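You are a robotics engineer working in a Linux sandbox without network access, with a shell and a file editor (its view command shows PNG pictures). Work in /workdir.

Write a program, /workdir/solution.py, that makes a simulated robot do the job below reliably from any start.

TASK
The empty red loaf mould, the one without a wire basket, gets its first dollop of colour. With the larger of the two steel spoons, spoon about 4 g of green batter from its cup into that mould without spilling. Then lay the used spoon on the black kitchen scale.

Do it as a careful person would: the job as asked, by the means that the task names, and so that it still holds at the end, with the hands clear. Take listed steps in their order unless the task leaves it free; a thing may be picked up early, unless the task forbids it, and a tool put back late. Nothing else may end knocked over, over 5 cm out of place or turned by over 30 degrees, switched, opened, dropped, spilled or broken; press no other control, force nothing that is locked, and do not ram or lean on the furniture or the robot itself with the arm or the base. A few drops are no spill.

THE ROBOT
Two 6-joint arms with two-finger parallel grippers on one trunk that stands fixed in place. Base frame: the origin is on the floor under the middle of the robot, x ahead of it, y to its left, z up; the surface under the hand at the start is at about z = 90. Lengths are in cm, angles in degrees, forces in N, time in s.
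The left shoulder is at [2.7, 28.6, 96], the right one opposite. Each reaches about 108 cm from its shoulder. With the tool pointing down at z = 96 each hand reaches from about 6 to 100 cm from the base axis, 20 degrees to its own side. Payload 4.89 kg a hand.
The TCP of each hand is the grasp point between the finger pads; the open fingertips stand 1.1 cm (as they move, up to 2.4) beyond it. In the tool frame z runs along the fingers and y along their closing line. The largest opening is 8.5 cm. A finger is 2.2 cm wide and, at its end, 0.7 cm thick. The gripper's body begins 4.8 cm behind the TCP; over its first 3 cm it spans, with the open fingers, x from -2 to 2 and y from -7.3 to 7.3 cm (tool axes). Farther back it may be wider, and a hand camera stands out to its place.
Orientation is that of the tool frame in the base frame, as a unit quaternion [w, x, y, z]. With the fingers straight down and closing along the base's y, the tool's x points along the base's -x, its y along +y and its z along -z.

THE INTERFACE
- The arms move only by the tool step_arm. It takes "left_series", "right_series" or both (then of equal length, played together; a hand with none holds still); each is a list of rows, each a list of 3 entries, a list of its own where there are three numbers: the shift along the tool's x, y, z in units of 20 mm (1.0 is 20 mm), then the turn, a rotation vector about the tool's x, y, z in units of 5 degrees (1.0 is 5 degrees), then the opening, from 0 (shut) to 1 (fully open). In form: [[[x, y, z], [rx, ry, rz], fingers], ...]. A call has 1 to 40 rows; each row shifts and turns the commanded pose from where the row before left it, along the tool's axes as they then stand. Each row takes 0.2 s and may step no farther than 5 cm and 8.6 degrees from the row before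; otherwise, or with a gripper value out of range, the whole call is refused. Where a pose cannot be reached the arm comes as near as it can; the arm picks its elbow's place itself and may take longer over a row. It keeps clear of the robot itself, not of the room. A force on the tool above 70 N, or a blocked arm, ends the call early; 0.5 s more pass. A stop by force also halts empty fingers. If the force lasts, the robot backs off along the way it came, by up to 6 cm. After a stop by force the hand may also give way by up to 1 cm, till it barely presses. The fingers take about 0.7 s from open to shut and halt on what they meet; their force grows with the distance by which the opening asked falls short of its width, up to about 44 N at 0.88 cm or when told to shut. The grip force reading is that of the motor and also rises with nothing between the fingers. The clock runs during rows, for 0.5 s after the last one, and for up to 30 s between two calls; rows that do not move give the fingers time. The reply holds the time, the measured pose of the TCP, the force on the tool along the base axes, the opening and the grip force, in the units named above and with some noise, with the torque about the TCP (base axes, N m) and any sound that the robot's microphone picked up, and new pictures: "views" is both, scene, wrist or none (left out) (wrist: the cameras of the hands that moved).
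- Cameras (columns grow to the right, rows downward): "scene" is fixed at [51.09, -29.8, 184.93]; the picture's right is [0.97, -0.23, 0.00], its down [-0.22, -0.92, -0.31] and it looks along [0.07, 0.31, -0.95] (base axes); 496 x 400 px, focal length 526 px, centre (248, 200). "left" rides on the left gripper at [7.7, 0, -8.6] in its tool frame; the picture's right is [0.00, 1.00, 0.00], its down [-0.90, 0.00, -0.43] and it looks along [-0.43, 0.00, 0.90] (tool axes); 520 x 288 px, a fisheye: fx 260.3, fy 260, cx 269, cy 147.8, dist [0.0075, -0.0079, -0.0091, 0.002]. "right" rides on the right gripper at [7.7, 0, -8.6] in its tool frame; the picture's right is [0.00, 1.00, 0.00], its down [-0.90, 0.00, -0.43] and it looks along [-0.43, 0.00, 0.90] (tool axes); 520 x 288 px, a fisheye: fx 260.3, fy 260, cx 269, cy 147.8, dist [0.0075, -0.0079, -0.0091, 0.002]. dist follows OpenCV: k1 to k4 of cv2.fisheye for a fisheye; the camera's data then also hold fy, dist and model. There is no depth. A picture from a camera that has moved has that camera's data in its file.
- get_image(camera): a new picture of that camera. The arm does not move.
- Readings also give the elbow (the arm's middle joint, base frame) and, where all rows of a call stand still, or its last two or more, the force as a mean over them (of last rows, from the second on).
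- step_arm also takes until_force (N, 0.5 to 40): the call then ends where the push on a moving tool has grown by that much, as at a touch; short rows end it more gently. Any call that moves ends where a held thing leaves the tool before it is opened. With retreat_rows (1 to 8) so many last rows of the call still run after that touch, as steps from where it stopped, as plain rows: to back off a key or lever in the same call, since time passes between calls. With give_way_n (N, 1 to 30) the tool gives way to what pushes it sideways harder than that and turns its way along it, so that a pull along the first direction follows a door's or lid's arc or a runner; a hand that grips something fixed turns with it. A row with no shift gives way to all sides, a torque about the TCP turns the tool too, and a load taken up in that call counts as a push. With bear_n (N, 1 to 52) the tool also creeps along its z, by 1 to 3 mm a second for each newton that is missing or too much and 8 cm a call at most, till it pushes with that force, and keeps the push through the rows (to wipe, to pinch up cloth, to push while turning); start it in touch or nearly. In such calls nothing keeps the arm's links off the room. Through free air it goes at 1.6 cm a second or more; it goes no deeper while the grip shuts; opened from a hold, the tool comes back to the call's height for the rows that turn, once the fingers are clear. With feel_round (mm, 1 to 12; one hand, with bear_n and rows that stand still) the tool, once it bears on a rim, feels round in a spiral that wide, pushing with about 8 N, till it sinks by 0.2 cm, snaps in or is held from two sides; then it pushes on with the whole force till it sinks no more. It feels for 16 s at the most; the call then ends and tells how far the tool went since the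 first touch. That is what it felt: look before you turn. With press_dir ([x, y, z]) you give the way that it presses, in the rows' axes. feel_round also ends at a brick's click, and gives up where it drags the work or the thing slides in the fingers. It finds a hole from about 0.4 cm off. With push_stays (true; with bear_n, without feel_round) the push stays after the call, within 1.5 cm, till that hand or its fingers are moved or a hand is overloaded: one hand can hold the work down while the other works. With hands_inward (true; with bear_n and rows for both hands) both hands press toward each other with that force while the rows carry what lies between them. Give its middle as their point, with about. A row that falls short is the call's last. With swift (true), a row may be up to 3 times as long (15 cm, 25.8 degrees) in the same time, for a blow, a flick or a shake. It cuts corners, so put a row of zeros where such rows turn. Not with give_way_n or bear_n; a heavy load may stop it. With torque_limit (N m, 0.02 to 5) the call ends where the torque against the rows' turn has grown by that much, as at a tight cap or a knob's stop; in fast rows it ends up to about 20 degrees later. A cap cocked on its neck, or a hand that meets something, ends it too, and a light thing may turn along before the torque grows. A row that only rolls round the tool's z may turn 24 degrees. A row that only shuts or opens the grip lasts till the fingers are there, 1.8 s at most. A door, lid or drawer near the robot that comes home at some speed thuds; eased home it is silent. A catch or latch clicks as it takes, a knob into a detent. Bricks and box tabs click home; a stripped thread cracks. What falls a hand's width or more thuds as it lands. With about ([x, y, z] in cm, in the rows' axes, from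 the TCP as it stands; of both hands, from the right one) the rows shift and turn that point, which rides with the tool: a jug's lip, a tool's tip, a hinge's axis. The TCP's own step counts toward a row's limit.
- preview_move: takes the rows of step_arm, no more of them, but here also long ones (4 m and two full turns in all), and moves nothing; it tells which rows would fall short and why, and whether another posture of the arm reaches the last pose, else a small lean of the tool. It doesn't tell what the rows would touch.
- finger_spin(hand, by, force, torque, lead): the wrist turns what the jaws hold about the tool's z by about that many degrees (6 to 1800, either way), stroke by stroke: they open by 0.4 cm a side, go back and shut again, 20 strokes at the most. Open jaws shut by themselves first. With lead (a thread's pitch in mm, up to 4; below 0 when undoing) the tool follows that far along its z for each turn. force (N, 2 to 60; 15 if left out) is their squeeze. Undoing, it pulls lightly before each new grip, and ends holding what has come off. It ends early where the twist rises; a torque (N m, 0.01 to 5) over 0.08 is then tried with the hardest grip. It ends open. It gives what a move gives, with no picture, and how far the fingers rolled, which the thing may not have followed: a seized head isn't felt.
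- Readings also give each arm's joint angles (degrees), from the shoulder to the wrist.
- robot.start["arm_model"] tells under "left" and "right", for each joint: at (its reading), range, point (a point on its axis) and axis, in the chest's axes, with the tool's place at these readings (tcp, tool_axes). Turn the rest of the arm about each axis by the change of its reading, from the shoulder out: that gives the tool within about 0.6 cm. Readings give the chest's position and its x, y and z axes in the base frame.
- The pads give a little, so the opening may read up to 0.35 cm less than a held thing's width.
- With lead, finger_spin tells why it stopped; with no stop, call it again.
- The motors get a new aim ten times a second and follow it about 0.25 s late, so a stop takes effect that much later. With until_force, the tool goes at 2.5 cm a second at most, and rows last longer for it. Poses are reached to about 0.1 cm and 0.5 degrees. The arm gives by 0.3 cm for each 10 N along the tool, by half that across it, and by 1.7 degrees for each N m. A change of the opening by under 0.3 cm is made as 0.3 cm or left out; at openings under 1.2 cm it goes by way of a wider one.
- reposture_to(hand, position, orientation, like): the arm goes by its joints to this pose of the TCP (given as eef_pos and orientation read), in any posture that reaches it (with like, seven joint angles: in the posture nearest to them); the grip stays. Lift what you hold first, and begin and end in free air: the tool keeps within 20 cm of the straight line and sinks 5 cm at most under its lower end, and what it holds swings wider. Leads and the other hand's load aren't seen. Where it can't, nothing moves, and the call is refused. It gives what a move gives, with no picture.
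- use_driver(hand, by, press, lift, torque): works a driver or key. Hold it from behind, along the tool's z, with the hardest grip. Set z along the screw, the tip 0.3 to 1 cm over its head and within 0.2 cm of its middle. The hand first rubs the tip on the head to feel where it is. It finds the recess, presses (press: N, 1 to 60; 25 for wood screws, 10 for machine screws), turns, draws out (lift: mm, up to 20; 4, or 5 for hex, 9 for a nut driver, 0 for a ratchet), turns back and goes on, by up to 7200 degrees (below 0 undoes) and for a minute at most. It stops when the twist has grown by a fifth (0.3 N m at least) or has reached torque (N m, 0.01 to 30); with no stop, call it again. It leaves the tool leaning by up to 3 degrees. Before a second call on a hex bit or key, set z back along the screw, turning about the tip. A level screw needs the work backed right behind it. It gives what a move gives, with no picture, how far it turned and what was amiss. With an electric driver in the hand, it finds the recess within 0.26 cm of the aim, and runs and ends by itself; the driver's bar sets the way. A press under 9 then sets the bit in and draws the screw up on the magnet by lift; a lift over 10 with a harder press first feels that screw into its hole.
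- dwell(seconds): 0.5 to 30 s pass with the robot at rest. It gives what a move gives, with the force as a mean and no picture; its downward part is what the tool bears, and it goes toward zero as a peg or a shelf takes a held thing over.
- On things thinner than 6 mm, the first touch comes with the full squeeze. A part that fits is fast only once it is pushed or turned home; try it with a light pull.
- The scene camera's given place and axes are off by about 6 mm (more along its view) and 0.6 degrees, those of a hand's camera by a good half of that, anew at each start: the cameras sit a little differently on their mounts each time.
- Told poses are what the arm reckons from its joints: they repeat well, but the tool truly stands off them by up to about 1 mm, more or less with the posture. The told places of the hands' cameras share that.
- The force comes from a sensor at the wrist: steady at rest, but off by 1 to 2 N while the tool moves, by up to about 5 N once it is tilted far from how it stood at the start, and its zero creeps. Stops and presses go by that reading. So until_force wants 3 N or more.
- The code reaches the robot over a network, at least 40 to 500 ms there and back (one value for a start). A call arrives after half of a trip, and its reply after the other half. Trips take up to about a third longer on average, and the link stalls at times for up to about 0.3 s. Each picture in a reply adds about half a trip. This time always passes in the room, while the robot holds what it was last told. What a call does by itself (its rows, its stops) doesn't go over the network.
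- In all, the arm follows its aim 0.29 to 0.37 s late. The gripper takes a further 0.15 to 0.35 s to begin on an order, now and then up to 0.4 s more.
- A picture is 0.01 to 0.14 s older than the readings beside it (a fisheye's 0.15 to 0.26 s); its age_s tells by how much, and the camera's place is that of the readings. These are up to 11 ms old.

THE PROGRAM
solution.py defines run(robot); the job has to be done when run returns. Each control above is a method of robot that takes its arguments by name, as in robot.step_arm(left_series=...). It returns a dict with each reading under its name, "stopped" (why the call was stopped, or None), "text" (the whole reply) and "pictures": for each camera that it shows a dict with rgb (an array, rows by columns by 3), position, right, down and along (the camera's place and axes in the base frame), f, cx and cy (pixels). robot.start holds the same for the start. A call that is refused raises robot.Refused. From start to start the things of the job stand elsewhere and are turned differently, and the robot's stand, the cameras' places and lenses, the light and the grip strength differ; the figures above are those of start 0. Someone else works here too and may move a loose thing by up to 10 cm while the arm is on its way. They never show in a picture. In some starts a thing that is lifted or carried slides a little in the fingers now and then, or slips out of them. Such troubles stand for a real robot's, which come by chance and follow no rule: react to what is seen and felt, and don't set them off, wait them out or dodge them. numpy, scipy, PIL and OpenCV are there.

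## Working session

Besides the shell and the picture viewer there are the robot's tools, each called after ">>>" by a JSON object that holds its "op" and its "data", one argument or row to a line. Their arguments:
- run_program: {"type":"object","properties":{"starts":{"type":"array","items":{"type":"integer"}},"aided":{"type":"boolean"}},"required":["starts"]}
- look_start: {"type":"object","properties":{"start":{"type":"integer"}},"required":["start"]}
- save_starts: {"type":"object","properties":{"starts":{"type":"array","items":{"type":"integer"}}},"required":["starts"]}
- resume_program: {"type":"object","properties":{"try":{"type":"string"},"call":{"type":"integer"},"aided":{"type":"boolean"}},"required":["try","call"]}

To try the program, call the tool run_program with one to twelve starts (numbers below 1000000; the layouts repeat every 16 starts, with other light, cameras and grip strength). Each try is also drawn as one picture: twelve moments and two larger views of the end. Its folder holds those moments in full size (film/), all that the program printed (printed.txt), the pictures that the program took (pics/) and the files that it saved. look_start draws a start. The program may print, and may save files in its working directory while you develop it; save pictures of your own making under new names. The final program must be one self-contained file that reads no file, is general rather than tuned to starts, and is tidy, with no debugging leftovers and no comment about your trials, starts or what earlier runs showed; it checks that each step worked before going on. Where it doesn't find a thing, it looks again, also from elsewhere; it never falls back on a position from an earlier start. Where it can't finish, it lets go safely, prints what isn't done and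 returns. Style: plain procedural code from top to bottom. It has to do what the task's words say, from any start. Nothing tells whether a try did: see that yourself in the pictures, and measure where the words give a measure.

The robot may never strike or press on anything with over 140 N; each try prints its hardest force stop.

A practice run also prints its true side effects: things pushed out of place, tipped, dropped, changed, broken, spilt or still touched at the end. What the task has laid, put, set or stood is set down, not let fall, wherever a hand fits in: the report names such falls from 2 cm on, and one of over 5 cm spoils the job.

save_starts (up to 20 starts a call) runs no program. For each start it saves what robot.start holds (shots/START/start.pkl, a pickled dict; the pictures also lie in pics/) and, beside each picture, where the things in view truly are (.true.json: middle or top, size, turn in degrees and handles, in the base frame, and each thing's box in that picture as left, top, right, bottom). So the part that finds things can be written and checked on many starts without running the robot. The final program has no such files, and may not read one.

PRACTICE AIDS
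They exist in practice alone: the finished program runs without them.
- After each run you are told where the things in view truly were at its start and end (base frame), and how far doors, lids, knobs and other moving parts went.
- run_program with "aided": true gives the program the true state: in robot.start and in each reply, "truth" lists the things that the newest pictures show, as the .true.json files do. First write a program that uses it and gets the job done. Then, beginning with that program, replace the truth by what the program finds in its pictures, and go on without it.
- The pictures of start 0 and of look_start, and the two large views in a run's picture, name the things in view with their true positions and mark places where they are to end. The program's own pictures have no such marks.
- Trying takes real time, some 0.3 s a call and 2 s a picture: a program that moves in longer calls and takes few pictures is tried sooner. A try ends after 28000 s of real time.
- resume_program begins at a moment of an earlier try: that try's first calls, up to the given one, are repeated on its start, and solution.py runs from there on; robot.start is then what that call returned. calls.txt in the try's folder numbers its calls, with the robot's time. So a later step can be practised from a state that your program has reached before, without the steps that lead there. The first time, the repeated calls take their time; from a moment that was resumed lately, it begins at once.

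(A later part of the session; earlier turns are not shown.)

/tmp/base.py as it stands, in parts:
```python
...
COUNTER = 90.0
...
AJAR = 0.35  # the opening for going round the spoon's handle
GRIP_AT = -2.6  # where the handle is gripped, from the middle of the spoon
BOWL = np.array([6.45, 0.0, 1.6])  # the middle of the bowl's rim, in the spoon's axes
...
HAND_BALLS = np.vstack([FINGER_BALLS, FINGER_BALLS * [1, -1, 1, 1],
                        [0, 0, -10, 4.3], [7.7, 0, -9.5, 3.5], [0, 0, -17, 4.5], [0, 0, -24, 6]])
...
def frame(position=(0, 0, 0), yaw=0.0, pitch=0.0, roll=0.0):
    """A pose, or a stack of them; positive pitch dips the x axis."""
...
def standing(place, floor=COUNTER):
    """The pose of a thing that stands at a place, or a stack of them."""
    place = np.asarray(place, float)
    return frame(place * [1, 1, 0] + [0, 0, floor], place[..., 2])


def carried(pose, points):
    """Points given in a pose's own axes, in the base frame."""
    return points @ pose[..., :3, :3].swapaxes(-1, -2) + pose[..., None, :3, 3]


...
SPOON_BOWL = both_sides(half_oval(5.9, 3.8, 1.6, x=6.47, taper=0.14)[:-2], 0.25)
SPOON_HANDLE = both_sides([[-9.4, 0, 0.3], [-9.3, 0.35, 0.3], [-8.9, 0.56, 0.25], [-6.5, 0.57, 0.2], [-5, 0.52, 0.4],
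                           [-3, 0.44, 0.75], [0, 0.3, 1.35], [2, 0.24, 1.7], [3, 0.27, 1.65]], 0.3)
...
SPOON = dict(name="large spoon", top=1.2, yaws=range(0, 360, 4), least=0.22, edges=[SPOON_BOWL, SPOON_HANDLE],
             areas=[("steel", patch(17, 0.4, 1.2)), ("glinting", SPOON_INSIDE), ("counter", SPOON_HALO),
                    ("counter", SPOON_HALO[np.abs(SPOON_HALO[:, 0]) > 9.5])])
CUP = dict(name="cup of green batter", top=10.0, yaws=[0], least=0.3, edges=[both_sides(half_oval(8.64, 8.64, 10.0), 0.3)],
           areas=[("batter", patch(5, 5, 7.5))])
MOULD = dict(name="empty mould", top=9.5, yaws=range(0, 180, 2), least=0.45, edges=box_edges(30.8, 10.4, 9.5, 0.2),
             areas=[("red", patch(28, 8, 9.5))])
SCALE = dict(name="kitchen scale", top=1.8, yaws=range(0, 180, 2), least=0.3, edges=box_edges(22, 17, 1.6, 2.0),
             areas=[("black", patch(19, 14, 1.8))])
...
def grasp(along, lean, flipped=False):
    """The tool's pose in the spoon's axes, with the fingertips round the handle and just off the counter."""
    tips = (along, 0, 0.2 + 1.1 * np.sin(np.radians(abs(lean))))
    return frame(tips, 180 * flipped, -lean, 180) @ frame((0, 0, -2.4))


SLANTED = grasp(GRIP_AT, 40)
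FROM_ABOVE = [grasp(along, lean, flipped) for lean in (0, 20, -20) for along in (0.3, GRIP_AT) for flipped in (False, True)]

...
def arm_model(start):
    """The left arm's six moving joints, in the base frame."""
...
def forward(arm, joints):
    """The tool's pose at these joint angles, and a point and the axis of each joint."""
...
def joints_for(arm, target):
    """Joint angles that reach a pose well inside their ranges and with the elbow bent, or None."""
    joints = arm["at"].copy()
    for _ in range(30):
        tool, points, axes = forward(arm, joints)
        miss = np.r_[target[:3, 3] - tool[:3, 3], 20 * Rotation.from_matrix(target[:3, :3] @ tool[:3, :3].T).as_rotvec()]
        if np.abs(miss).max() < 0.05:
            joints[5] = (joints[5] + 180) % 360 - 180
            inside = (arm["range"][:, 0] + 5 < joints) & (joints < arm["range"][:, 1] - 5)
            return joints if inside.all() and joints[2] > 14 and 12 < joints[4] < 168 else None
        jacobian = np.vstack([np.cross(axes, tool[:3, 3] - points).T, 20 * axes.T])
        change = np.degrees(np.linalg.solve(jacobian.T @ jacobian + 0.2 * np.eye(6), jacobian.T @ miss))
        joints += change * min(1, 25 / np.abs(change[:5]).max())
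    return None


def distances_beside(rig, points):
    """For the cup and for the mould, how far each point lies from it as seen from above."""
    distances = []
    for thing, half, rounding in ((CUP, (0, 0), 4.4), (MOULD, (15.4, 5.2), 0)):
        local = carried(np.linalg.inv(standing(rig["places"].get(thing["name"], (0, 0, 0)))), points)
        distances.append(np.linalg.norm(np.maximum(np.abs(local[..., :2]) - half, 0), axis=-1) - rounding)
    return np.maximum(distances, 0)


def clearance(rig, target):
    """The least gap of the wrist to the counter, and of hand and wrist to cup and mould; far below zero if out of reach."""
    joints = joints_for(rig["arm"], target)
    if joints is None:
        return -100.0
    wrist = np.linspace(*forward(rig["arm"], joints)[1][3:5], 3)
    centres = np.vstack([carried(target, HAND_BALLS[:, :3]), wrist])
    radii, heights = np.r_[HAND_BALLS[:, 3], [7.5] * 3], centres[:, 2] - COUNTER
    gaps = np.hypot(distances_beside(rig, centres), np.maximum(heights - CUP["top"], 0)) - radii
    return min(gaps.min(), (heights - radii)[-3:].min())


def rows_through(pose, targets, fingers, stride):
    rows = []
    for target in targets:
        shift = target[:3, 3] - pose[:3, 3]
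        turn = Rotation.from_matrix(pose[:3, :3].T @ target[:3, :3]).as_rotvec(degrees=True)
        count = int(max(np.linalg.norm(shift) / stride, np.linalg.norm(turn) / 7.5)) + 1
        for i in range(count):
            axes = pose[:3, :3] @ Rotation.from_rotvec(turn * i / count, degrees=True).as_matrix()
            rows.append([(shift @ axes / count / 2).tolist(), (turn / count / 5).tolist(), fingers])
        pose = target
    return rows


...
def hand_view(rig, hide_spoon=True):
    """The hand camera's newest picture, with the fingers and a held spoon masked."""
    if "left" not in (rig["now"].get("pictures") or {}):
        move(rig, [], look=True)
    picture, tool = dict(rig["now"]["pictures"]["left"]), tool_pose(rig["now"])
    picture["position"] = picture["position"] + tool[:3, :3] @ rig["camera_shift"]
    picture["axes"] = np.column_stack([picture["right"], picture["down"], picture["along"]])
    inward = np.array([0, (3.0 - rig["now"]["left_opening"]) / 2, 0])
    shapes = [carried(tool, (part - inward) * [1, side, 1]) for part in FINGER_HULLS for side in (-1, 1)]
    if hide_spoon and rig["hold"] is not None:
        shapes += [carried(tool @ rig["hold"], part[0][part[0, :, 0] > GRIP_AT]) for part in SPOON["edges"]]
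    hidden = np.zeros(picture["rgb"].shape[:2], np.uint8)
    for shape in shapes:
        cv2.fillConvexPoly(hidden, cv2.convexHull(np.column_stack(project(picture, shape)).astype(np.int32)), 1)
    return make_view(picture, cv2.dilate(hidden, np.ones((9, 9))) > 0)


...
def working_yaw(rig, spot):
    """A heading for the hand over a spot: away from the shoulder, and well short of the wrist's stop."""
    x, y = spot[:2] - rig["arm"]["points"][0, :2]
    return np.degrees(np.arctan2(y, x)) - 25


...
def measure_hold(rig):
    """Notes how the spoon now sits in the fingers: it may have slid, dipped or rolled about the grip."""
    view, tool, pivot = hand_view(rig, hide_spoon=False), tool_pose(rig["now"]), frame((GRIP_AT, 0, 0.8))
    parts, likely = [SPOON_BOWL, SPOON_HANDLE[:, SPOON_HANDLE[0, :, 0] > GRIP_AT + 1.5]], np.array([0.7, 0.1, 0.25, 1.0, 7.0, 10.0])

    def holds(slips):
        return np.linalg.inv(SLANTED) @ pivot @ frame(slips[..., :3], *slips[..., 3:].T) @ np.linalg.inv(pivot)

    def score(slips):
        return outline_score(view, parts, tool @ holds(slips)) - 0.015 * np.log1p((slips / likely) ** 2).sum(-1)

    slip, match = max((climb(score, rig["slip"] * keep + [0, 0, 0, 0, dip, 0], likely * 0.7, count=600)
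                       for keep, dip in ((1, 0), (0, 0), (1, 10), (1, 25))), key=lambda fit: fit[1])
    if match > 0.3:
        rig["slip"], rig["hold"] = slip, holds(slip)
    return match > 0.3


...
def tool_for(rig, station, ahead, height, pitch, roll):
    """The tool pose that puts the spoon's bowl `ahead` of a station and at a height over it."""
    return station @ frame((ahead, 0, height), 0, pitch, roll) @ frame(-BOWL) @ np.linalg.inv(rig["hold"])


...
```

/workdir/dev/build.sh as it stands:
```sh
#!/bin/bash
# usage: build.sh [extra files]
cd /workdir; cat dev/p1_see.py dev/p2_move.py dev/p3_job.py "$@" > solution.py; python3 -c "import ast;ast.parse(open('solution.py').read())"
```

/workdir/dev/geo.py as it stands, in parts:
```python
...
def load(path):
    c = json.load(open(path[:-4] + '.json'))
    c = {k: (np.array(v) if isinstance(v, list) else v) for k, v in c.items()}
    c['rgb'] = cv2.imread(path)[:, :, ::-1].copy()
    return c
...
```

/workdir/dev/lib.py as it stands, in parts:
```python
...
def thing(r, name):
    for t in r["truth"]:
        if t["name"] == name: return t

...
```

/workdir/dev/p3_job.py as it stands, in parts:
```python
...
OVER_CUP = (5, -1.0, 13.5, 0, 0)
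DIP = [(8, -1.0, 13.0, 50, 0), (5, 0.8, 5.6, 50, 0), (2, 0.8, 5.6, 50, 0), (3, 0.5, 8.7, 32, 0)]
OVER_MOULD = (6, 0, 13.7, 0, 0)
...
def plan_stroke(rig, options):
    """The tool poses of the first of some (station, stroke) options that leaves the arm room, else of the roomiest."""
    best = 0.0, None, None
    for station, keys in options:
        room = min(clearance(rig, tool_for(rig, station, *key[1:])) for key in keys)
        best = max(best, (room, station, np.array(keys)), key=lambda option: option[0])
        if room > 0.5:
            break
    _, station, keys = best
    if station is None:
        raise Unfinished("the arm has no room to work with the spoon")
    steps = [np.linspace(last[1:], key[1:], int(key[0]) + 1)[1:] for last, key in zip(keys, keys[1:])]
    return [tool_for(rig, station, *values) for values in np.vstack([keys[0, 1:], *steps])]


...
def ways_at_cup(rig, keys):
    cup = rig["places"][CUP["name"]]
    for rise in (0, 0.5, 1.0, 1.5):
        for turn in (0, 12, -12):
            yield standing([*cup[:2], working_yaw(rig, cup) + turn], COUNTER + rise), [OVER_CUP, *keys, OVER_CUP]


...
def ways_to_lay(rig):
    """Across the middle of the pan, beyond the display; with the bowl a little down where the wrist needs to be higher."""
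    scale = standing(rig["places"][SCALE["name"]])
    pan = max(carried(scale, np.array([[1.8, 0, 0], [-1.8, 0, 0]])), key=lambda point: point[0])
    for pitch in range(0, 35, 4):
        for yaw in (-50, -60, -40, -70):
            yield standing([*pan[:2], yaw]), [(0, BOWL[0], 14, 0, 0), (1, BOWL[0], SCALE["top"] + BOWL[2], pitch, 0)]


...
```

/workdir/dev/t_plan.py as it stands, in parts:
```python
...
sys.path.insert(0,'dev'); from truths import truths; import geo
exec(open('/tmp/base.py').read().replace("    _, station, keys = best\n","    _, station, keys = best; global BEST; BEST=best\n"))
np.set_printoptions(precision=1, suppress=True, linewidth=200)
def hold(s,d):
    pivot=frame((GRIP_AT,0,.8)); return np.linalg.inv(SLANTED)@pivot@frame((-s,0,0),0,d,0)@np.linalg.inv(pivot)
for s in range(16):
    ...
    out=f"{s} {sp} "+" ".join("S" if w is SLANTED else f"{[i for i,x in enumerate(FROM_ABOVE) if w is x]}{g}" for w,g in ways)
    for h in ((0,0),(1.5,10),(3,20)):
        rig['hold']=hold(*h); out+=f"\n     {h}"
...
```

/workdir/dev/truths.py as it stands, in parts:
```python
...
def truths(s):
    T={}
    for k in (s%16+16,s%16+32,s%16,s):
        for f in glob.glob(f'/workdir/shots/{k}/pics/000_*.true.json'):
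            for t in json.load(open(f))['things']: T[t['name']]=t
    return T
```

```bash
cd /workdir; mkdir -p old/v2; cp dev/p?_*.py old/v2/; python3 - <<'E'
import re
p='dev/p1_see.py'; s=open(p).read()
s=s.replace("GRIP_AT = -2.6  # where the handle is gripped, from the middle of the spoon","NECK = 1.9  # where the spoon is gripped, from its middle: near its centre of weight, and too narrow to creep")
open(p,'w').write(s)
p='dev/p2_move.py'; s=open(p).read()
s=s.replace("SLANTED = grasp(GRIP_AT, 40)","SLANTED = grasp(NECK, 40)")
s=s.replace("for along in (0.3, GRIP_AT) for","for along in (1.4, -2.6) for")
s=s.replace("shapes += [carried(tool @ rig[\"hold\"], part[0][part[0, :, 0] > GRIP_AT]) for part in SPOON[\"edges\"]]","shapes += [carried(tool @ rig[\"hold\"], np.vstack([SPOON_BOWL[0], [NECK, 0, 1.6]]))]")
s=s.replace("frame((GRIP_AT, 0, 0.8))","frame((NECK - 1, 0, 1.5))")
s=s.replace("parts, likely = [SPOON_BOWL, SPOON_HANDLE[:, SPOON_HANDLE[0, :, 0] > GRIP_AT + 1.5]], np.array([0.7, 0.1, 0.25, 1.0, 7.0, 10.0])","parts, likely = [SPOON_BOWL], np.array([0.4, 0.1, 0.25, 1.0, 5.0, 10.0])")
s=s.replace("for keep, dip in ((1, 0), (0, 0), (1, 10), (1, 25))","for keep, dip in ((1, 0), (0, 0), (1, 10), (0, -5))")
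open(p,'w').write(s)
p='dev/p3_job.py'; s=open(p).read()
s=s.replace("DIP = [(8, -1.0, 13.0, 50, 0), (5, 0.8, 5.6, 50, 0), (2, 0.8, 5.6, 50, 0), (3, 0.5, 8.7, 32, 0)]","DIP = [(8, 0, 13.0, 60, 0), (5, 0.9, 5.6, 60, 0), (2, 0.9, 5.6, 60, 0), (1, 0.85, 7.0, 57, 0), (2, 0.3, 8.4, 43, 0), (2, -0.4, 9.7, 30, 0)]")
open(p,'w').write(s)
E
dev/build.sh; cp solution.py /tmp/base.py; sed -i 's/pivot=frame((GRIP_AT,0,.8))/pivot=frame((NECK-1,0,1.5))/; s/for h in ((0,0),(1.5,10),(3,20)):/for h in ((0,0),):/; s/out+=f"\\n     {h}"/out+=""/' dev/t_plan.py; for L in 40 33; do sed "s/SLANTED = grasp(NECK, 40)/SLANTED = grasp(NECK, $L)/" solution.py > /tmp/base.py; echo lean $L; python3 dev/t_plan.py; done; cp solution.py /tmp/base.py
```

```text
lean 40
0 [58.9 10.6 74. ] [0][ 68.9  28.6 -45. ] [1][ 68.9  28.6 -45. ] | dip 0.4 rise 1.5 yaw -69 | pour 1.5 rise 3.0 yaw -55 dy 0 | lay 1.3 rise 0.0 yaw -50 pitch 4 0.7s
1 [ 78.7  62.1 -85. ] [0][ 78.7  62.1 -30. ] [1][ 78.7  62.1 -30. ] | dip 0.4 rise 1.5 yaw -51 | pour 1.5 rise 3.0 yaw -49 dy 0 | lay 2.0 rise 0.0 yaw -50 pitch 4 0.7s
2 [61.  44.5 16. ] [1][ 65.   38.5 -45. ] [3][ 65.   38.5 -45. ] | dip 0.4 rise 1.5 yaw -55 | pour 1.5 rise 3.0 yaw -54 dy 0 | lay 2.5 rise 0.0 yaw -60 pitch 0 0.7s
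3 [ 79.5  56.4 -36. ] S [0][ 79.5  56.4 -45. ] | dip 0.4 rise 1.5 yaw -51 | pour 1.5 rise 3.0 yaw -48 dy 0 | lay 2.0 rise 0.0 yaw -50 pitch 4 0.7s
4 [ 80.8  50.6 131. ] [0][ 80.8  50.6 -30. ] [1][ 80.8  50.6 -30. ] | dip 0.4 rise 1.5 yaw -54 | pour 1.5 rise 3.0 yaw -52 dy 0 | lay 2.3 rise 0.0 yaw -50 pitch 4 0.7s
5 [63.6 46.  42. ] [0][ 69.6  46.  -45. ] [1][ 69.6  46.  -45. ] | dip 0.4 rise 1.5 yaw -48 | pour 1.5 rise 3.0 yaw -50 dy 0 | lay 6.4 rise 0.0 yaw -50 pitch 0 0.8s
6 [74.3 46.2 14. ] [1][ 76.3  46.2 -45. ] [3][ 76.3  46.2 -45. ] | dip 0.4 rise 1.5 yaw -51 | pour 1.5 rise 3.0 yaw -55 dy 0 | lay FAIL 1.1s
7 [90.7 48.2 31. ] [2][ 90.7  48.2 -30. ] [3][ 90.7  48.2 -30. ] | dip FAIL | pour 1.5 rise 3.0 yaw -50 dy 0 | lay 1.4 rise 0.0 yaw -50 pitch 4 1.2s
8 [94.1 46.2 22. ] [9][ 94.1  46.2 -30. ] [11][ 94.1  46.2 -30. ] | dip 0.4 rise 1.5 yaw -55 | pour 1.5 rise 3.0 yaw -50 dy 0 | lay 0.6 rise 0.0 yaw -50 pitch 0 0.8s
9 [ 69.1  53.1 -42. ] S [0][ 69.1  53.1 -45. ] | dip 0.4 rise 1.5 yaw -63 | pour 1.5 rise 3.0 yaw -52 dy 0 | lay 1.3 rise 0.0 yaw -50 pitch 4 0.7s
10 [  77.1   56.3 -177. ] [0][ 77.1  56.3 -30. ] [1][ 77.1  56.3 -30. ] | dip 0.4 rise 1.5 yaw -62 | pour 1.5 rise 3.0 yaw -50 dy 0 | lay 0.7 rise 0.0 yaw -70 pitch 0 0.7s
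11 [59.3 22.3 88. ] [0][ 73.3  34.3 -30. ] [1][ 73.3  34.3 -30. ] | dip 0.4 rise 1.5 yaw -48 | pour 1.5 rise 3.0 yaw -52 dy 0 | lay 4.4 rise 0.0 yaw -50 pitch 0 0.7s
12 [72.2 35.8 55. ] [0][ 72.2  35.8 -45. ] [1][ 72.2  35.8 -45. ] | dip 0.4 rise 1.5 yaw -53 | pour 1.5 rise 3.0 yaw -53 dy 0 | lay 3.9 rise 0.0 yaw -50 pitch 0 0.7s
13 [ 72.   46.1 -38. ] S [0][ 74.   46.1 -45. ] | dip 0.4 rise 1.5 yaw -51 | pour 1.5 rise 3.0 yaw -46 dy 0 | lay 0.9 rise 0.0 yaw -50 pitch 0 0.7s
14 [ 62.6  52.8 127. ] [0][ 70.6  48.8 -45. ] [1][ 70.6  48.8 -45. ] | dip 0.4 rise 1.5 yaw -66 | pour 1.5 rise 3.0 yaw -51 dy 0 | lay 1.3 rise 0.0 yaw -50 pitch 4 0.7s
15 [65.5 34.7 40. ] [0][ 71.5  34.7 -45. ] [1][ 71.5  34.7 -45. ] | dip 0.4 rise 1.5 yaw -63 | pour 1.5 rise 3.0 yaw -55 dy 0 | lay FAIL 1.0s
lean 33
0 [58.9 10.6 74. ] [0][ 68.9  28.6 -45. ] [1][ 68.9  28.6 -45. ] | dip FAIL | pour 1.4 rise 3.0 yaw -55 dy 0 | lay 2.1 rise 0.0 yaw -50 pitch 0 0.8s
1 [ 78.7  62.1 -85. ] [0][ 78.7  62.1 -30. ] [1][ 78.7  62.1 -30. ] | dip 0.3 rise 1.5 yaw -51 | pour 1.4 rise 3.0 yaw -49 dy 0 | lay 2.9 rise 0.0 yaw -50 pitch 0 0.7s
2 [61.  44.5 16. ] [1][ 65.   38.5 -45. ] [3][ 65.   38.5 -45. ] | dip 0.3 rise 1.5 yaw -55 | pour 1.3 rise 3.0 yaw -54 dy 0 | lay 5.8 rise 0.0 yaw -60 pitch 0 0.7s
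3 [ 79.5  56.4 -36. ] S [0][ 79.5  56.4 -45. ] | dip 0.3 rise 1.5 yaw -63 | pour 1.4 rise 3.0 yaw -48 dy 0 | lay 2.8 rise 0.0 yaw -50 pitch 0 0.7s
4 [ 80.8  50.6 131. ] [0][ 80.8  50.6 -30. ] [1][ 80.8  50.6 -30. ] | dip 0.3 rise 1.5 yaw -54 | pour 1.4 rise 3.0 yaw -52 dy 0 | lay 3.3 rise 0.0 yaw -50 pitch 0 0.7s
5 [63.6 46.  42. ] [0][ 69.6  46.  -45. ] [1][ 69.6  46.  -45. ] | dip 0.3 rise 1.5 yaw -48 | pour 1.3 rise 3.0 yaw -50 dy 0 | lay 7.0 rise 0.0 yaw -50 pitch 0 0.7s
6 [74.3 46.2 14. ] [1][ 76.3  46.2 -45. ] [3][ 76.3  46.2 -45. ] | dip 0.3 rise 1.5 yaw -51 | pour 1.4 rise 3.0 yaw -55 dy 0 | lay FAIL 1.3s
7 [90.7 48.2 31. ] [2][ 90.7  48.2 -30. ] [3][ 90.7  48.2 -30. ] | dip FAIL | pour 1.4 rise 3.0 yaw -50 dy 0 | lay 2.1 rise 0.0 yaw -50 pitch 0 1.1s
8 [94.1 46.2 22. ] [9][ 94.1  46.2 -30. ] [11][ 94.1  46.2 -30. ] | dip 0.3 rise 1.5 yaw -55 | pour 1.4 rise 3.0 yaw -50 dy 0 | lay 3.9 rise 0.0 yaw -50 pitch 0 0.8s
9 [ 69.1  53.1 -42. ] S [0][ 69.1  53.1 -45. ] | dip 0.3 rise 1.5 yaw -63 | pour 1.4 rise 3.0 yaw -52 dy 0 | lay 2.1 rise 0.0 yaw -50 pitch 0 0.7s
10 [  77.1   56.3 -177. ] [0][ 77.1  56.3 -30. ] [1][ 77.1  56.3 -30. ] | dip 0.3 rise 1.5 yaw -62 | pour 1.3 rise 3.0 yaw -50 dy 0 | lay 2.7 rise 0.0 yaw -50 pitch 0 0.7s
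11 [59.3 22.3 88. ] [0][ 73.3  34.3 -30. ] [1][ 73.3  34.3 -30. ] | dip 0.3 rise 1.5 yaw -48 | pour 1.4 rise 3.0 yaw -52 dy 0 | lay 5.5 rise 0.0 yaw -50 pitch 0 0.7s
12 [72.2 35.8 55. ] [0][ 72.2  35.8 -45. ] [1][ 72.2  35.8 -45. ] | dip 0.3 rise 1.5 yaw -53 | pour 1.3 rise 3.0 yaw -53 dy 0 | lay 5.0 rise 0.0 yaw -50 pitch 0 0.7s
13 [ 72.   46.1 -38. ] S [0][ 74.   46.1 -45. ] | dip 0.3 rise 1.5 yaw -51 | pour 1.3 rise 3.0 yaw -46 dy 0 | lay 4.4 rise 0.0 yaw -50 pitch 0 0.7s
14 [ 62.6  52.8 127. ] [0][ 70.6  48.8 -45. ] [1][ 70.6  48.8 -45. ] | dip FAIL | pour 1.4 rise 3.0 yaw -51 dy 0 | lay 2.1 rise 0.0 yaw -50 pitch 0 0.8s
15 [65.5 34.7 40. ] [0][ 71.5  34.7 -45. ] [1][ 71.5  34.7 -45. ] | dip FAIL | pour 1.4 rise 3.0 yaw -55 dy 0 | lay FAIL 1.4s
```

```bash
cd /workdir; cat > /tmp/t1.py <<'E'
import sys, pickle
sys.path.insert(0,'dev'); from truths import truths
exec(open('/tmp/base.py').read())
np.set_printoptions(precision=1, suppress=True, linewidth=200)
for s in (6,15):
    d=pickle.load(open(f'shots/{s}/start.pkl','rb')); T=truths(s)
    P=lambda n,a=0:np.array([*T[n]['centre'][:2],T[n]['yaw']+a])
    rig=dict(now=d,arm=arm_model(d),hold=np.linalg.inv(SLANTED),places={CUP['name']:P('cup of green batter'),MOULD['name']:P('empty loaf mould'),SCALE['name']:P('kitchen scale',90)})
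    print(s,rig['places'])
    sc=rig['places'][SCALE['name']]
    for back in (0,2,4):
      for pitch in (0,8):
        print(back,pitch,[ '%d: %.1f/%.1f'%(yaw,*[clearance(rig,tool_for(rig,standing([sc[0]+1.8,sc[1]+back,yaw]),BOWL[0],h,p,0)) for h,p in ((14,0),(3.4,pitch))]) for yaw in (-30,-40,-50,-60,-70,-80,-90)])
E
python3 /tmp/t1.py; ls runs/015_start36/film | tail -3; python3 - <<'E'
import cv2,glob,pickle,numpy as np
fs=sorted(glob.glob('/workdir/runs/015_start36/d*_find_spoon.pkl'))[-1]; r=pickle.load(open(fs,'rb'))
a=cv2.resize(r['now']['pictures']['left']['rgb'][...,::-1],None,fx=1.6,fy=1.6); cv2.imwrite('/workdir/v/a.png',a)
E
```

```text
6 {'cup of green batter': array([ 66.8,  12.3, -42. ]), 'empty mould': array([ 81.7,  -2.3, -84. ]), 'kitchen scale': array([ 75., -32.,   0.])}
0 0 ['-30: -100.0/-100.0', '-40: -100.0/-100.0', '-50: -100.0/3.2', '-60: -100.0/2.1', '-70: -100.0/1.4', '-80: -100.0/-100.0', '-90: -100.0/-100.0']
0 8 ['-30: -100.0/-100.0', '-40: -100.0/-100.0', '-50: -100.0/-100.0', '-60: -100.0/-100.0', '-70: -100.0/-100.0', '-80: -100.0/-100.0', '-90: -100.0/-100.0']
2 0 ['-30: -100.0/-100.0', '-40: -100.0/-100.0', '-50: 9.3/3.3', '-60: 9.7/2.2', '-70: 10.1/1.5', '-80: -100.0/1.2', '-90: -100.0/-100.0']
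2 8 ['-30: -100.0/-100.0', '-40: -100.0/-100.0', '-50: 9.3/4.6', '-60: 9.7/4.9', '-70: 10.1/-100.0', '-80: -100.0/-100.0', '-90: -100.0/-100.0']
4 0 ['-30: -100.0/-100.0', '-40: -100.0/-100.0', '-50: 7.8/1.6', '-60: 8.1/2.1', '-70: 8.5/1.5', '-80: 8.9/0.8', '-90: -100.0/0.3']
4 8 ['-30: -100.0/-100.0', '-40: -100.0/-100.0', '-50: 7.8/2.7', '-60: 8.1/3.3', '-70: 8.5/3.0', '-80: 8.9/-100.0', '-90: -100.0/-100.0']
15 {'cup of green batter': array([65.3, -4.5,  3. ]), 'empty mould': array([ 84.8,  -2.6, 103. ]), 'kitchen scale': array([ 75., -32.,   0.])}
0 0 ['-30: -100.0/-100.0', '-40: -100.0/-100.0', '-50: -100.0/-0.7', '-60: -100.0/-0.5', '-70: -100.0/-0.0', '-80: -100.0/-100.0', '-90: -100.0/-100.0']
0 8 ['-30: -100.0/-100.0', '-40: -100.0/-100.0', '-50: -100.0/-100.0', '-60: -100.0/-100.0', '-70: -100.0/-100.0', '-80: -100.0/-100.0', '-90: -100.0/-100.0']
2 0 ['-30: -100.0/-100.0', '-40: -100.0/-100.0', '-50: 9.8/-0.7', '-60: 9.9/-0.4', '-70: -100.0/0.0', '-80: -100.0/0.7', '-90: -100.0/-100.0']
2 8 ['-30: -100.0/-100.0', '-40: -100.0/-100.0', '-50: 9.8/3.2', '-60: 9.9/3.5', '-70: -100.0/-100.0', '-80: -100.0/-100.0', '-90: -100.0/-100.0']
4 0 ['-30: -100.0/-100.0', '-40: -100.0/-100.0', '-50: 8.4/-0.7', '-60: 8.5/-0.4', '-70: 8.6/0.1', '-80: 8.9/0.8', '-90: -100.0/1.8']
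4 8 ['-30: -100.0/-100.0', '-40: -100.0/-100.0', '-50: 8.4/3.2', '-60: 8.5/3.5', '-70: 8.6/3.7', '-80: 8.9/-100.0', '-90: -100.0/-100.0']
09_142s.png
10_165s.png
11_180s.png
```

View /workdir/v/a.png

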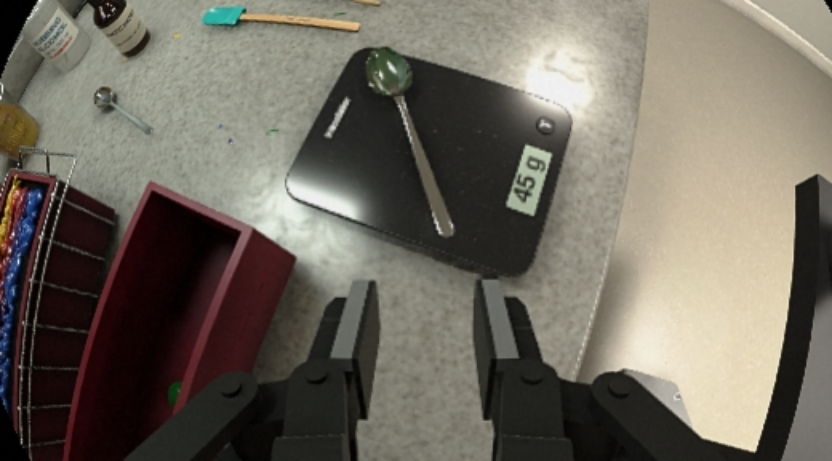

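```bash
cd /workdir; python3 - <<'E'
p='dev/p2_move.py'; s=open(p).read()
a=s.index("def distances_beside"); b=s.index("def rows_through")
s=s[:a]+'''def distances_beside(rig, points):
    """For the cup and for the mould, how far each point lies outside its rim as seen from above; negative inside."""
    cup, mould = (carried(np.linalg.inv(standing(rig["places"][thing["name"]])), points)[..., :2] for thing in (CUP, MOULD))
    beyond = np.abs(mould) - (15.2, 5.0)
    return np.array([np.linalg.norm(cup, axis=-1) - 4.3, np.linalg.norm(np.maximum(beyond, 0), axis=-1) + np.minimum(beyond.max(-1), 0)])


def clearance(rig, target):
    """The least gap of the wrist to the counter, and of hand and wrist to cup and mould; far below zero if out of reach."""
    joints = joints_for(rig["arm"], target)
    if joints is None:
        return -100.0
    inward = np.sign(HAND_BALLS[:, :3]) * [0, 1.2 * (rig["hold"] is not None), 0]
    wrist = np.linspace(*forward(rig["arm"], joints)[1][3:5], 3)
    centres = np.vstack([carried(target, HAND_BALLS[:, :3] - inward), wrist])
    radii, heights = np.r_[HAND_BALLS[:, 3], [7.5] * 3], centres[:, 2] - COUNTER
    gaps = np.hypot(distances_beside(rig, centres), np.maximum(heights - CUP["top"], 0)) - radii
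    return min(gaps.min(), (heights - radii)[-3:].min())


'''+s[b:]
open(p,'w').write(s)
p='dev/p3_job.py'; s=open(p).read()
s=s.replace('''    for pitch in range(0, 35, 4):
        for yaw in (-50, -60, -40, -70):
            yield standing([*pan[:2], yaw]), [(0, BOWL[0], 14, 0, 0), (1, BOWL[0], SCALE["top"] + BOWL[2], pitch, 0)]''','''    for pitch in range(0, 25, 4):
        for ahead in BOWL[0] - np.array([1.5, 3, 4.5, 6]):
            for yaw in (-50, -60, -40, -70):
                yield standing([*pan[:2], yaw]), [(0, ahead, 13.5, 0, 0), (1, ahead, SCALE["top"] + BOWL[2], pitch, 0)]''')
open(p,'w').write(s)
E
dev/build.sh; sed -i "s/f\" pitch {k\[-1,3\]:.0f}\"/f\" pitch {k[-1,3]:.0f} ahead {k[-1,1]:.1f}\"/; s/out=f\"{s} {sp} \"+.*/out=f\"{s} {len(ways)}\"/" dev/t_plan.py; for L in 40 35; do sed "s/SLANTED = grasp(NECK, 40)/SLANTED = grasp(NECK, $L)/" solution.py > /tmp/base.py; echo lean $L; python3 dev/t_plan.py; done; cp solution.py /tmp/base.py
```

```text
lean 40
0 2 | dip 0.9 rise 0.0 yaw -69 | pour 1.3 rise 1.5 yaw -55 dy 0 | lay 1.3 rise 0.0 yaw -50 pitch 4 ahead 5.0 0.6s
1 2 | dip 0.9 rise 0.0 yaw -51 | pour 0.6 rise 0.0 yaw -49 dy 0 | lay 0.6 rise 0.0 yaw -70 pitch 0 ahead 5.0 0.5s
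2 2 | dip 0.9 rise 0.0 yaw -55 | pour 1.6 rise 1.5 yaw -54 dy 0 | lay 1.7 rise 0.0 yaw -60 pitch 0 ahead 5.0 0.5s
3 2 | dip 0.9 rise 0.0 yaw -51 | pour 1.6 rise 1.5 yaw -48 dy 0 | lay 0.6 rise 0.0 yaw -50 pitch 0 ahead 2.0 0.6s
4 2 | dip 0.9 rise 0.0 yaw -54 | pour 1.4 rise 1.5 yaw -52 dy 0 | lay 0.6 rise 0.0 yaw -70 pitch 0 ahead 3.5 0.6s
5 2 | dip 0.9 rise 0.0 yaw -48 | pour 1.4 rise 1.5 yaw -50 dy 0 | lay 7.5 rise 0.0 yaw -50 pitch 0 ahead 5.0 0.5s
6 2 | dip 0.9 rise 0.0 yaw -51 | pour 1.4 rise 1.5 yaw -55 dy 0 | lay 4.1 rise 0.0 yaw -50 pitch 0 ahead 5.0 0.3s
7 2 | dip FAIL | pour 1.4 rise 1.5 yaw -50 dy 0 | lay 0.9 rise 0.0 yaw -50 pitch 0 ahead 3.5 0.8s
8 2 | dip 0.9 rise 0.0 yaw -55 | pour 1.4 rise 1.5 yaw -50 dy 0 | lay 2.2 rise 0.0 yaw -50 pitch 4 ahead 5.0 0.6s
9 2 | dip 0.9 rise 0.0 yaw -63 | pour 0.5 rise 0.0 yaw -52 dy 0 | lay 1.3 rise 0.0 yaw -50 pitch 4 ahead 5.0 0.5s
10 2 | dip 0.9 rise 0.0 yaw -62 | pour 1.3 rise 1.5 yaw -50 dy 0 | lay 1.5 rise 0.0 yaw -50 pitch 4 ahead 5.0 0.5s
11 2 | dip 0.9 rise 0.0 yaw -48 | pour 1.6 rise 1.5 yaw -52 dy 0 | lay 5.3 rise 0.0 yaw -50 pitch 0 ahead 5.0 0.4s
12 2 | dip 0.9 rise 0.0 yaw -53 | pour 1.4 rise 1.5 yaw -53 dy 0 | lay 3.4 rise 0.0 yaw -50 pitch 0 ahead 5.0 0.4s
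13 2 | dip 0.9 rise 0.0 yaw -51 | pour 1.2 rise 1.5 yaw -46 dy 0 | lay 1.4 rise 0.0 yaw -70 pitch 0 ahead 5.0 0.4s
14 2 | dip 0.9 rise 0.0 yaw -66 | pour 1.3 rise 1.5 yaw -51 dy 0 | lay 0.6 rise 0.0 yaw -70 pitch 0 ahead 3.5 0.4s
15 2 | dip 0.9 rise 0.0 yaw -63 | pour 1.3 rise 1.5 yaw -55 dy 0 | lay 1.4 rise 0.0 yaw -50 pitch 4 ahead 5.0 0.5s
lean 35
0 2 | dip 0.9 rise 0.0 yaw -81 | pour 1.3 rise 1.5 yaw -55 dy 0 | lay 1.3 rise 0.0 yaw -50 pitch 0 ahead 5.0 0.6s
1 2 | dip 0.9 rise 0.0 yaw -51 | pour 1.5 rise 1.5 yaw -49 dy 0 | lay 1.9 rise 0.0 yaw -50 pitch 0 ahead 5.0 0.6s
2 2 | dip 0.9 rise 0.0 yaw -55 | pour 1.2 rise 1.5 yaw -44 dy 0 | lay 4.1 rise 0.0 yaw -60 pitch 0 ahead 5.0 0.6s
3 2 | dip 0.9 rise 0.0 yaw -51 | pour 1.5 rise 1.5 yaw -48 dy 0 | lay 2.0 rise 0.0 yaw -50 pitch 0 ahead 5.0 0.6s
4 2 | dip 0.9 rise 0.0 yaw -54 | pour 0.7 rise 1.5 yaw -52 dy 0 | lay 2.1 rise 0.0 yaw -50 pitch 0 ahead 5.0 0.6s
5 2 | dip 0.9 rise 0.0 yaw -48 | pour 1.0 rise 1.5 yaw -40 dy 0 | lay 7.8 rise 0.0 yaw -50 pitch 0 ahead 5.0 0.6s
6 2 | dip 0.9 rise 0.0 yaw -51 | pour 1.3 rise 1.5 yaw -55 dy 0 | lay 5.3 rise 0.0 yaw -50 pitch 0 ahead 3.5 0.6s
7 2 | dip FAIL | pour 1.4 rise 1.5 yaw -50 dy 0 | lay 1.6 rise 0.0 yaw -50 pitch 0 ahead 5.0 1.5s
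8 2 | dip 0.9 rise 0.0 yaw -55 | pour 0.9 rise 1.5 yaw -50 dy 0 | lay 2.4 rise 0.0 yaw -50 pitch 0 ahead 5.0 0.6s
9 2 | dip 0.9 rise 0.0 yaw -63 | pour 1.4 rise 1.5 yaw -52 dy 0 | lay 1.4 rise 0.0 yaw -50 pitch 0 ahead 5.0 0.5s
10 2 | dip 0.9 rise 0.0 yaw -62 | pour 1.0 rise 1.5 yaw -40 dy 0 | lay 1.6 rise 0.0 yaw -50 pitch 0 ahead 5.0 0.5s
11 2 | dip 0.9 rise 0.0 yaw -48 | pour 1.4 rise 1.5 yaw -52 dy 0 | lay 6.0 rise 0.0 yaw -50 pitch 0 ahead 5.0 0.5s
12 2 | dip 0.9 rise 0.0 yaw -53 | pour 1.1 rise 1.5 yaw -43 dy 0 | lay 5.3 rise 0.0 yaw -50 pitch 0 ahead 5.0 0.5s
13 2 | dip 0.9 rise 0.0 yaw -51 | pour 1.0 rise 1.5 yaw -36 dy 0 | lay 2.6 rise 0.0 yaw -50 pitch 0 ahead 5.0 0.5s
14 2 | dip 0.9 rise 0.0 yaw -66 | pour 1.3 rise 1.5 yaw -51 dy 0 | lay 1.3 rise 0.0 yaw -50 pitch 0 ahead 5.0 0.5s
15 2 | dip 0.9 rise 0.0 yaw -75 | pour 1.1 rise 1.5 yaw -55 dy 0 | lay 1.3 rise 0.0 yaw -50 pitch 0 ahead 3.5 0.6s
```

```bash
cd /workdir; python3 - <<'E'
p='dev/p3_job.py'; s=open(p).read()
s=s.replace('''    for rise in (0, 0.5, 1.0, 1.5):
        for turn in (0, 12, -12):
            yield standing([*cup[:2], working_yaw(rig, cup) + turn], COUNTER + rise), [OVER_CUP, *keys, OVER_CUP]''','''    for rise in (0, 0.7):
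        for turn in (0, -15, 12, -30, -45, -60):
            yield standing([*cup[:2], working_yaw(rig, cup) + turn], COUNTER + rise), [OVER_CUP, *keys, OVER_CUP]''')
open(p,'w').write(s)
E
dev/build.sh; cat > dev/t_plan2.py <<'E'
import sys, pickle, time
sys.path.insert(0,'dev'); from truths import truths; import geo
exec(open('/tmp/base.py').read().replace("    _, station, keys = best\n","    _, station, keys = best; global BEST; BEST=best\n"))
np.set_printoptions(precision=1, suppress=True, linewidth=200)
g=np.random.default_rng(1); res={'dip':[],'pour':[],'lay':[]}
for s in range(16):
    d=pickle.load(open(f'shots/{s}/start.pkl','rb')); T=truths(s)
    P=lambda n,a=0:np.array([*T[n]['centre'][:2],T[n]['yaw']+a])
    for k in range(5):
      for name,th,opt in (('dip',CUP,lambda r:ways_at_cup(r,DIP)),('pour',MOULD,ways_to_pour),('lay',SCALE,ways_to_lay)):
        rig=dict(now=d,arm=arm_model(d),hold=np.linalg.inv(SLANTED),places={CUP['name']:P('cup of green batter'),MOULD['name']:P('empty loaf mould'),SCALE['name']:P('kitchen scale',90)})
        a=g.uniform(0,6.28); sh=(k>0)*g.uniform(5,10)*np.array([np.cos(a),np.sin(a),0]); rig['places'][th['name']]+=sh
        if distances_beside(rig,np.array([[*rig['places'][CUP['name']][:2],0]]))[1,0]<5: continue
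        try: plan_stroke(rig,opt(rig)); r=BEST[0]
        except Unfinished: r=-1; print(s,k,name,rig['places'][th['name']],sh)
        res[name].append(r)
        if k==0 and name=='dip' and s in(0,7,14,15): print(s,'dip yaw',np.degrees(np.arctan2(BEST[1][1,0],BEST[1][0,0])).round(),r)
print({k:(len(v),sum(np.array(v)<0),sum(np.array(v)<.5)) for k,v in res.items()})
E
for L in 40 35; do sed "s/SLANTED = grasp(NECK, 40)/SLANTED = grasp(NECK, $L)/" solution.py > /tmp/base.py; echo lean $L; python3 dev/t_plan2.py; done; cp solution.py /tmp/base.py
```

```text
lean 40
0 dip yaw -69.0 0.9377218073235623
0 4 lay [ 75.2 -18.7   0. ] [5.2 8.3 0. ]
6 1 lay [ 77.8 -39.7   0. ] [ 2.8 -7.7  0. ]
6 3 lay [ 77.1 -39.8   0. ] [ 2.1 -7.8  0. ]
7 dip yaw -124.0 0.9377218073235623
7 3 dip [ 74.9  -7.5 135. ] [5.6 1.7 0. ]
13 1 lay [ 89.3 -25.2   0. ] [ 9.3 -3.2  0. ]
14 dip yaw -66.0 0.9377218073235587
15 dip yaw -63.0 0.9377218073235587
15 2 lay [ 83.6 -34.    0. ] [ 8.6 -2.   0. ]
15 4 dip [ 72.6 -10.7   3. ] [ 7.3 -6.2  0. ]
{'dip': (69, np.int64(2), np.int64(2)), 'pour': (72, np.int64(0), np.int64(0)), 'lay': (80, np.int64(5), np.int64(5))}
lean 35
0 dip yaw -84.0 0.8929075437099085
0 4 lay [ 75.2 -18.7   0. ] [5.2 8.3 0. ]
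6 1 lay [ 77.8 -39.7   0. ] [ 2.8 -7.7  0. ]
6 3 lay [ 77.1 -39.8   0. ] [ 2.1 -7.8  0. ]
6 4 lay [ 76.3 -38.1   0. ] [ 1.3 -6.1  0. ]
7 dip yaw -124.0 0.8929075437099072
7 3 dip [ 74.9  -7.5 135. ] [5.6 1.7 0. ]
12 3 lay [ 78.8 -36.2   0. ] [ 3.8 -9.2  0. ]
13 1 lay [ 89.3 -25.2   0. ] [ 9.3 -3.2  0. ]
13 4 pour [ 98.6   9.5 -90. ] [ 8.6 -0.5  0. ]
14 dip yaw -66.0 0.8929075437099081
15 dip yaw -78.0 0.8929075437099094
15 1 lay [ 73.7 -38.8   0. ] [-1.3 -6.8  0. ]
15 2 lay [ 83.6 -34.    0. ] [ 8.6 -2.   0. ]
15 4 dip [ 72.6 -10.7   3. ] [ 7.3 -6.2  0. ]
{'dip': (69, np.int64(2), np.int64(2)), 'pour': (72, np.int64(1), np.int64(1)), 'lay': (80, np.int64(8), np.int64(8))}
```

```bash
cd /workdir; cat > /tmp/t1.py <<'E'
import sys, pickle
sys.path.insert(0,'dev'); from truths import truths
exec(open('/tmp/base.py').read().replace("return joints if inside.all() and joints[2] > 14 and 12 < joints[4] < 168 else None","return joints"))
np.set_printoptions(precision=1, suppress=True, linewidth=200)
for s in (7,0):
    d=pickle.load(open(f'shots/{s}/start.pkl','rb')); T=truths(s)
    P=lambda n,a=0:np.array([*T[n]['centre'][:2],T[n]['yaw']+a])
    rig=dict(now=d,arm=arm_model(d),hold=np.linalg.inv(SLANTED),places={CUP['name']:P('cup of green batter'),MOULD['name']:P('empty loaf mould'),SCALE['name']:P('kitchen scale',90)})
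    cup=rig['places'][CUP['name']]; print(s,cup,rig['arm']['range'].tolist())
    for turn in (0,-30,-60):
        st=standing([*cup[:2],working_yaw(rig,cup)+turn])
        print(turn,[joints_for(rig['arm'],tool_for(rig,st,*k)) for k in ((0,13,60,0),(.9,5.6,60,0),(0,13,50,0),(-1,13.5,0,0))])
E
python3 /tmp/t1.py
```

```text
7 [ 69.3  -9.2 135. ] [[-170.0, 170.0], [-95.0, 112.0], [2.0, 164.0], [-66.0, 273.0], [-170.0, 170.0], [-175.0, 175.0]]
0 [None, None, array([ 29.9,  54. ,  17.1,  62.8,  95.6, 146.4]), array([ 17.4,  22.4,  93.4, 145.8,  62.2, 141.1])]
-30 [None, array([ 33.9,  58.9,  19.4,  68. , 107.3, 121.5]), array([ 30.2,  51.5,  22.9,  69.9,  99. , 116.6]), array([ 12.9,  31. ,  74.5, 112.9,  50.6, 101.6])]
-60 [array([ 33.9,  50.6,  26.7,  77.3, 110. ,  89.9]), array([ 34.5,  48.9,  40.6,  89.3, 110. ,  90.6]), array([ 30.3,  48.9,  29.1,  78.6, 100. ,  86.3]), array([13.8, 50.5, 35.2, 69.5, 52.9, 64.4])]
0 [ 60.5 -10.1  85. ] [[-170.0, 170.0], [-95.0, 112.0], [2.0, 164.0], [-66.0, 273.0], [-170.0, 170.0], [-175.0, 175.0]]
0 [array([ 36.1,  50.9,  21.6,  55.5, 100.6, 148.9]), array([ 36.4,  49.2,  36. ,  68. , 100.5, 149.3]), array([ 34. ,  38.3,  45.4,  75.5,  95.7, 145.7]), array([ 19.9,  14.8, 103.7, 147.5,  61.1, 138.8])]
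-30 [array([ 37.6,  44. ,  36.1,  70.1, 107.4, 120.5]), array([ 38.2,  44. ,  46.9,  80.7, 107.3, 121.1]), array([ 34.3,  37.4,  48. ,  81. ,  99. , 115.9]), array([ 15.3,  23.2,  86. , 114.6,  50.3,  98.5])]
-60 [array([ 38.2,  37.5,  49.9,  87.5, 110. ,  89.5]), array([ 38.9,  38.2,  59.3,  97.5, 110. ,  90.2]), array([ 34.4,  36.2,  51.1,  88.1, 100. ,  85.6]), array([16.6, 39.4, 54.4, 76.3, 53.5, 62. ])]
```

```bash
cd /workdir; python3 - <<'E'
import cv2,glob,pickle,numpy as np
out=[]
for s in (5,18,32,33,36,39,42,44):
    fs=sorted(glob.glob(f'/workdir/runs/015_start{s}/d*_find_spoon.pkl'))[-1]; r=pickle.load(open(fs,'rb'))
    out.append(r['now']['pictures']['left']['rgb'][10:190,170:390,::-1])
cv2.imwrite('/workdir/v/a.png',cv2.resize(np.vstack([np.hstack(out[:4]),np.hstack(out[4:])]),None,fx=1.5,fy=1.5))
E
cat dev/x3.py | head -40
```

```text
import pickle
GRIP_AT = -3.0
SLANTED = grasp(-3, 35)
_k = [0]
def ml(rig, tag):
    _k[0] += 1
    pickle.dump({k: v for k, v in rig.items() if k != "robot"}, open(f"d{_k[0]:02d}_load.pkl", "wb"))
    print(tag, "%.2f" % measure_load(rig), end="; ")

def run(robot):
    rig = dict(robot=robot, now=robot.start, fingers=0.0, hold=np.linalg.inv(SLANTED), slip=np.zeros(6), camera_shift=np.array([.72, .46, -.72]))
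    cup, m, Y = np.array([60.9, -0.4]), np.array([73, -16.]), -60
    for trims in ([(25, 10), (30, 10), (35, 10), (40, 5), (40, 5)], [(45, 0), (45, 0), (45, 0)], [(50, 0), (40, 0)], [(38, 25)]):
        move(rig, [tool_for(rig, cup, Y, -1, 15)])
        stroke(rig, cup, Y, [(0, -1.0, 15, 0, 0), (8, -1.0, 13, 50, 0), (5, 0.8, 5.3, 50, 0), (1, 0.8, 5.3, 50, 0), (5, -1.0, 13, 50, 0), (7, -1.0, 13.5, 0, 0)])
        ml(rig, "fill")
        for pitch, wait in trims:
            n = int(pitch / 7.4) + 1
            stroke(rig, cup, Y, [(0, -1.0, 13.5, 0, 0), (n, -1.0, 13, pitch, 0), (wait, -1.0, 13, pitch, 0), (n, -1.0, 13.5, 0, 0)])
            ml(rig, (pitch, wait))
        move(rig, [tool_for(rig, m, Y, 0, 15.5)])
        stroke(rig, m, Y, [(r, a, h + 1.8, p, ro) for r, a, h, p, ro in POUR] + [(3, 0, 18, 20, 0)])
        print()
```

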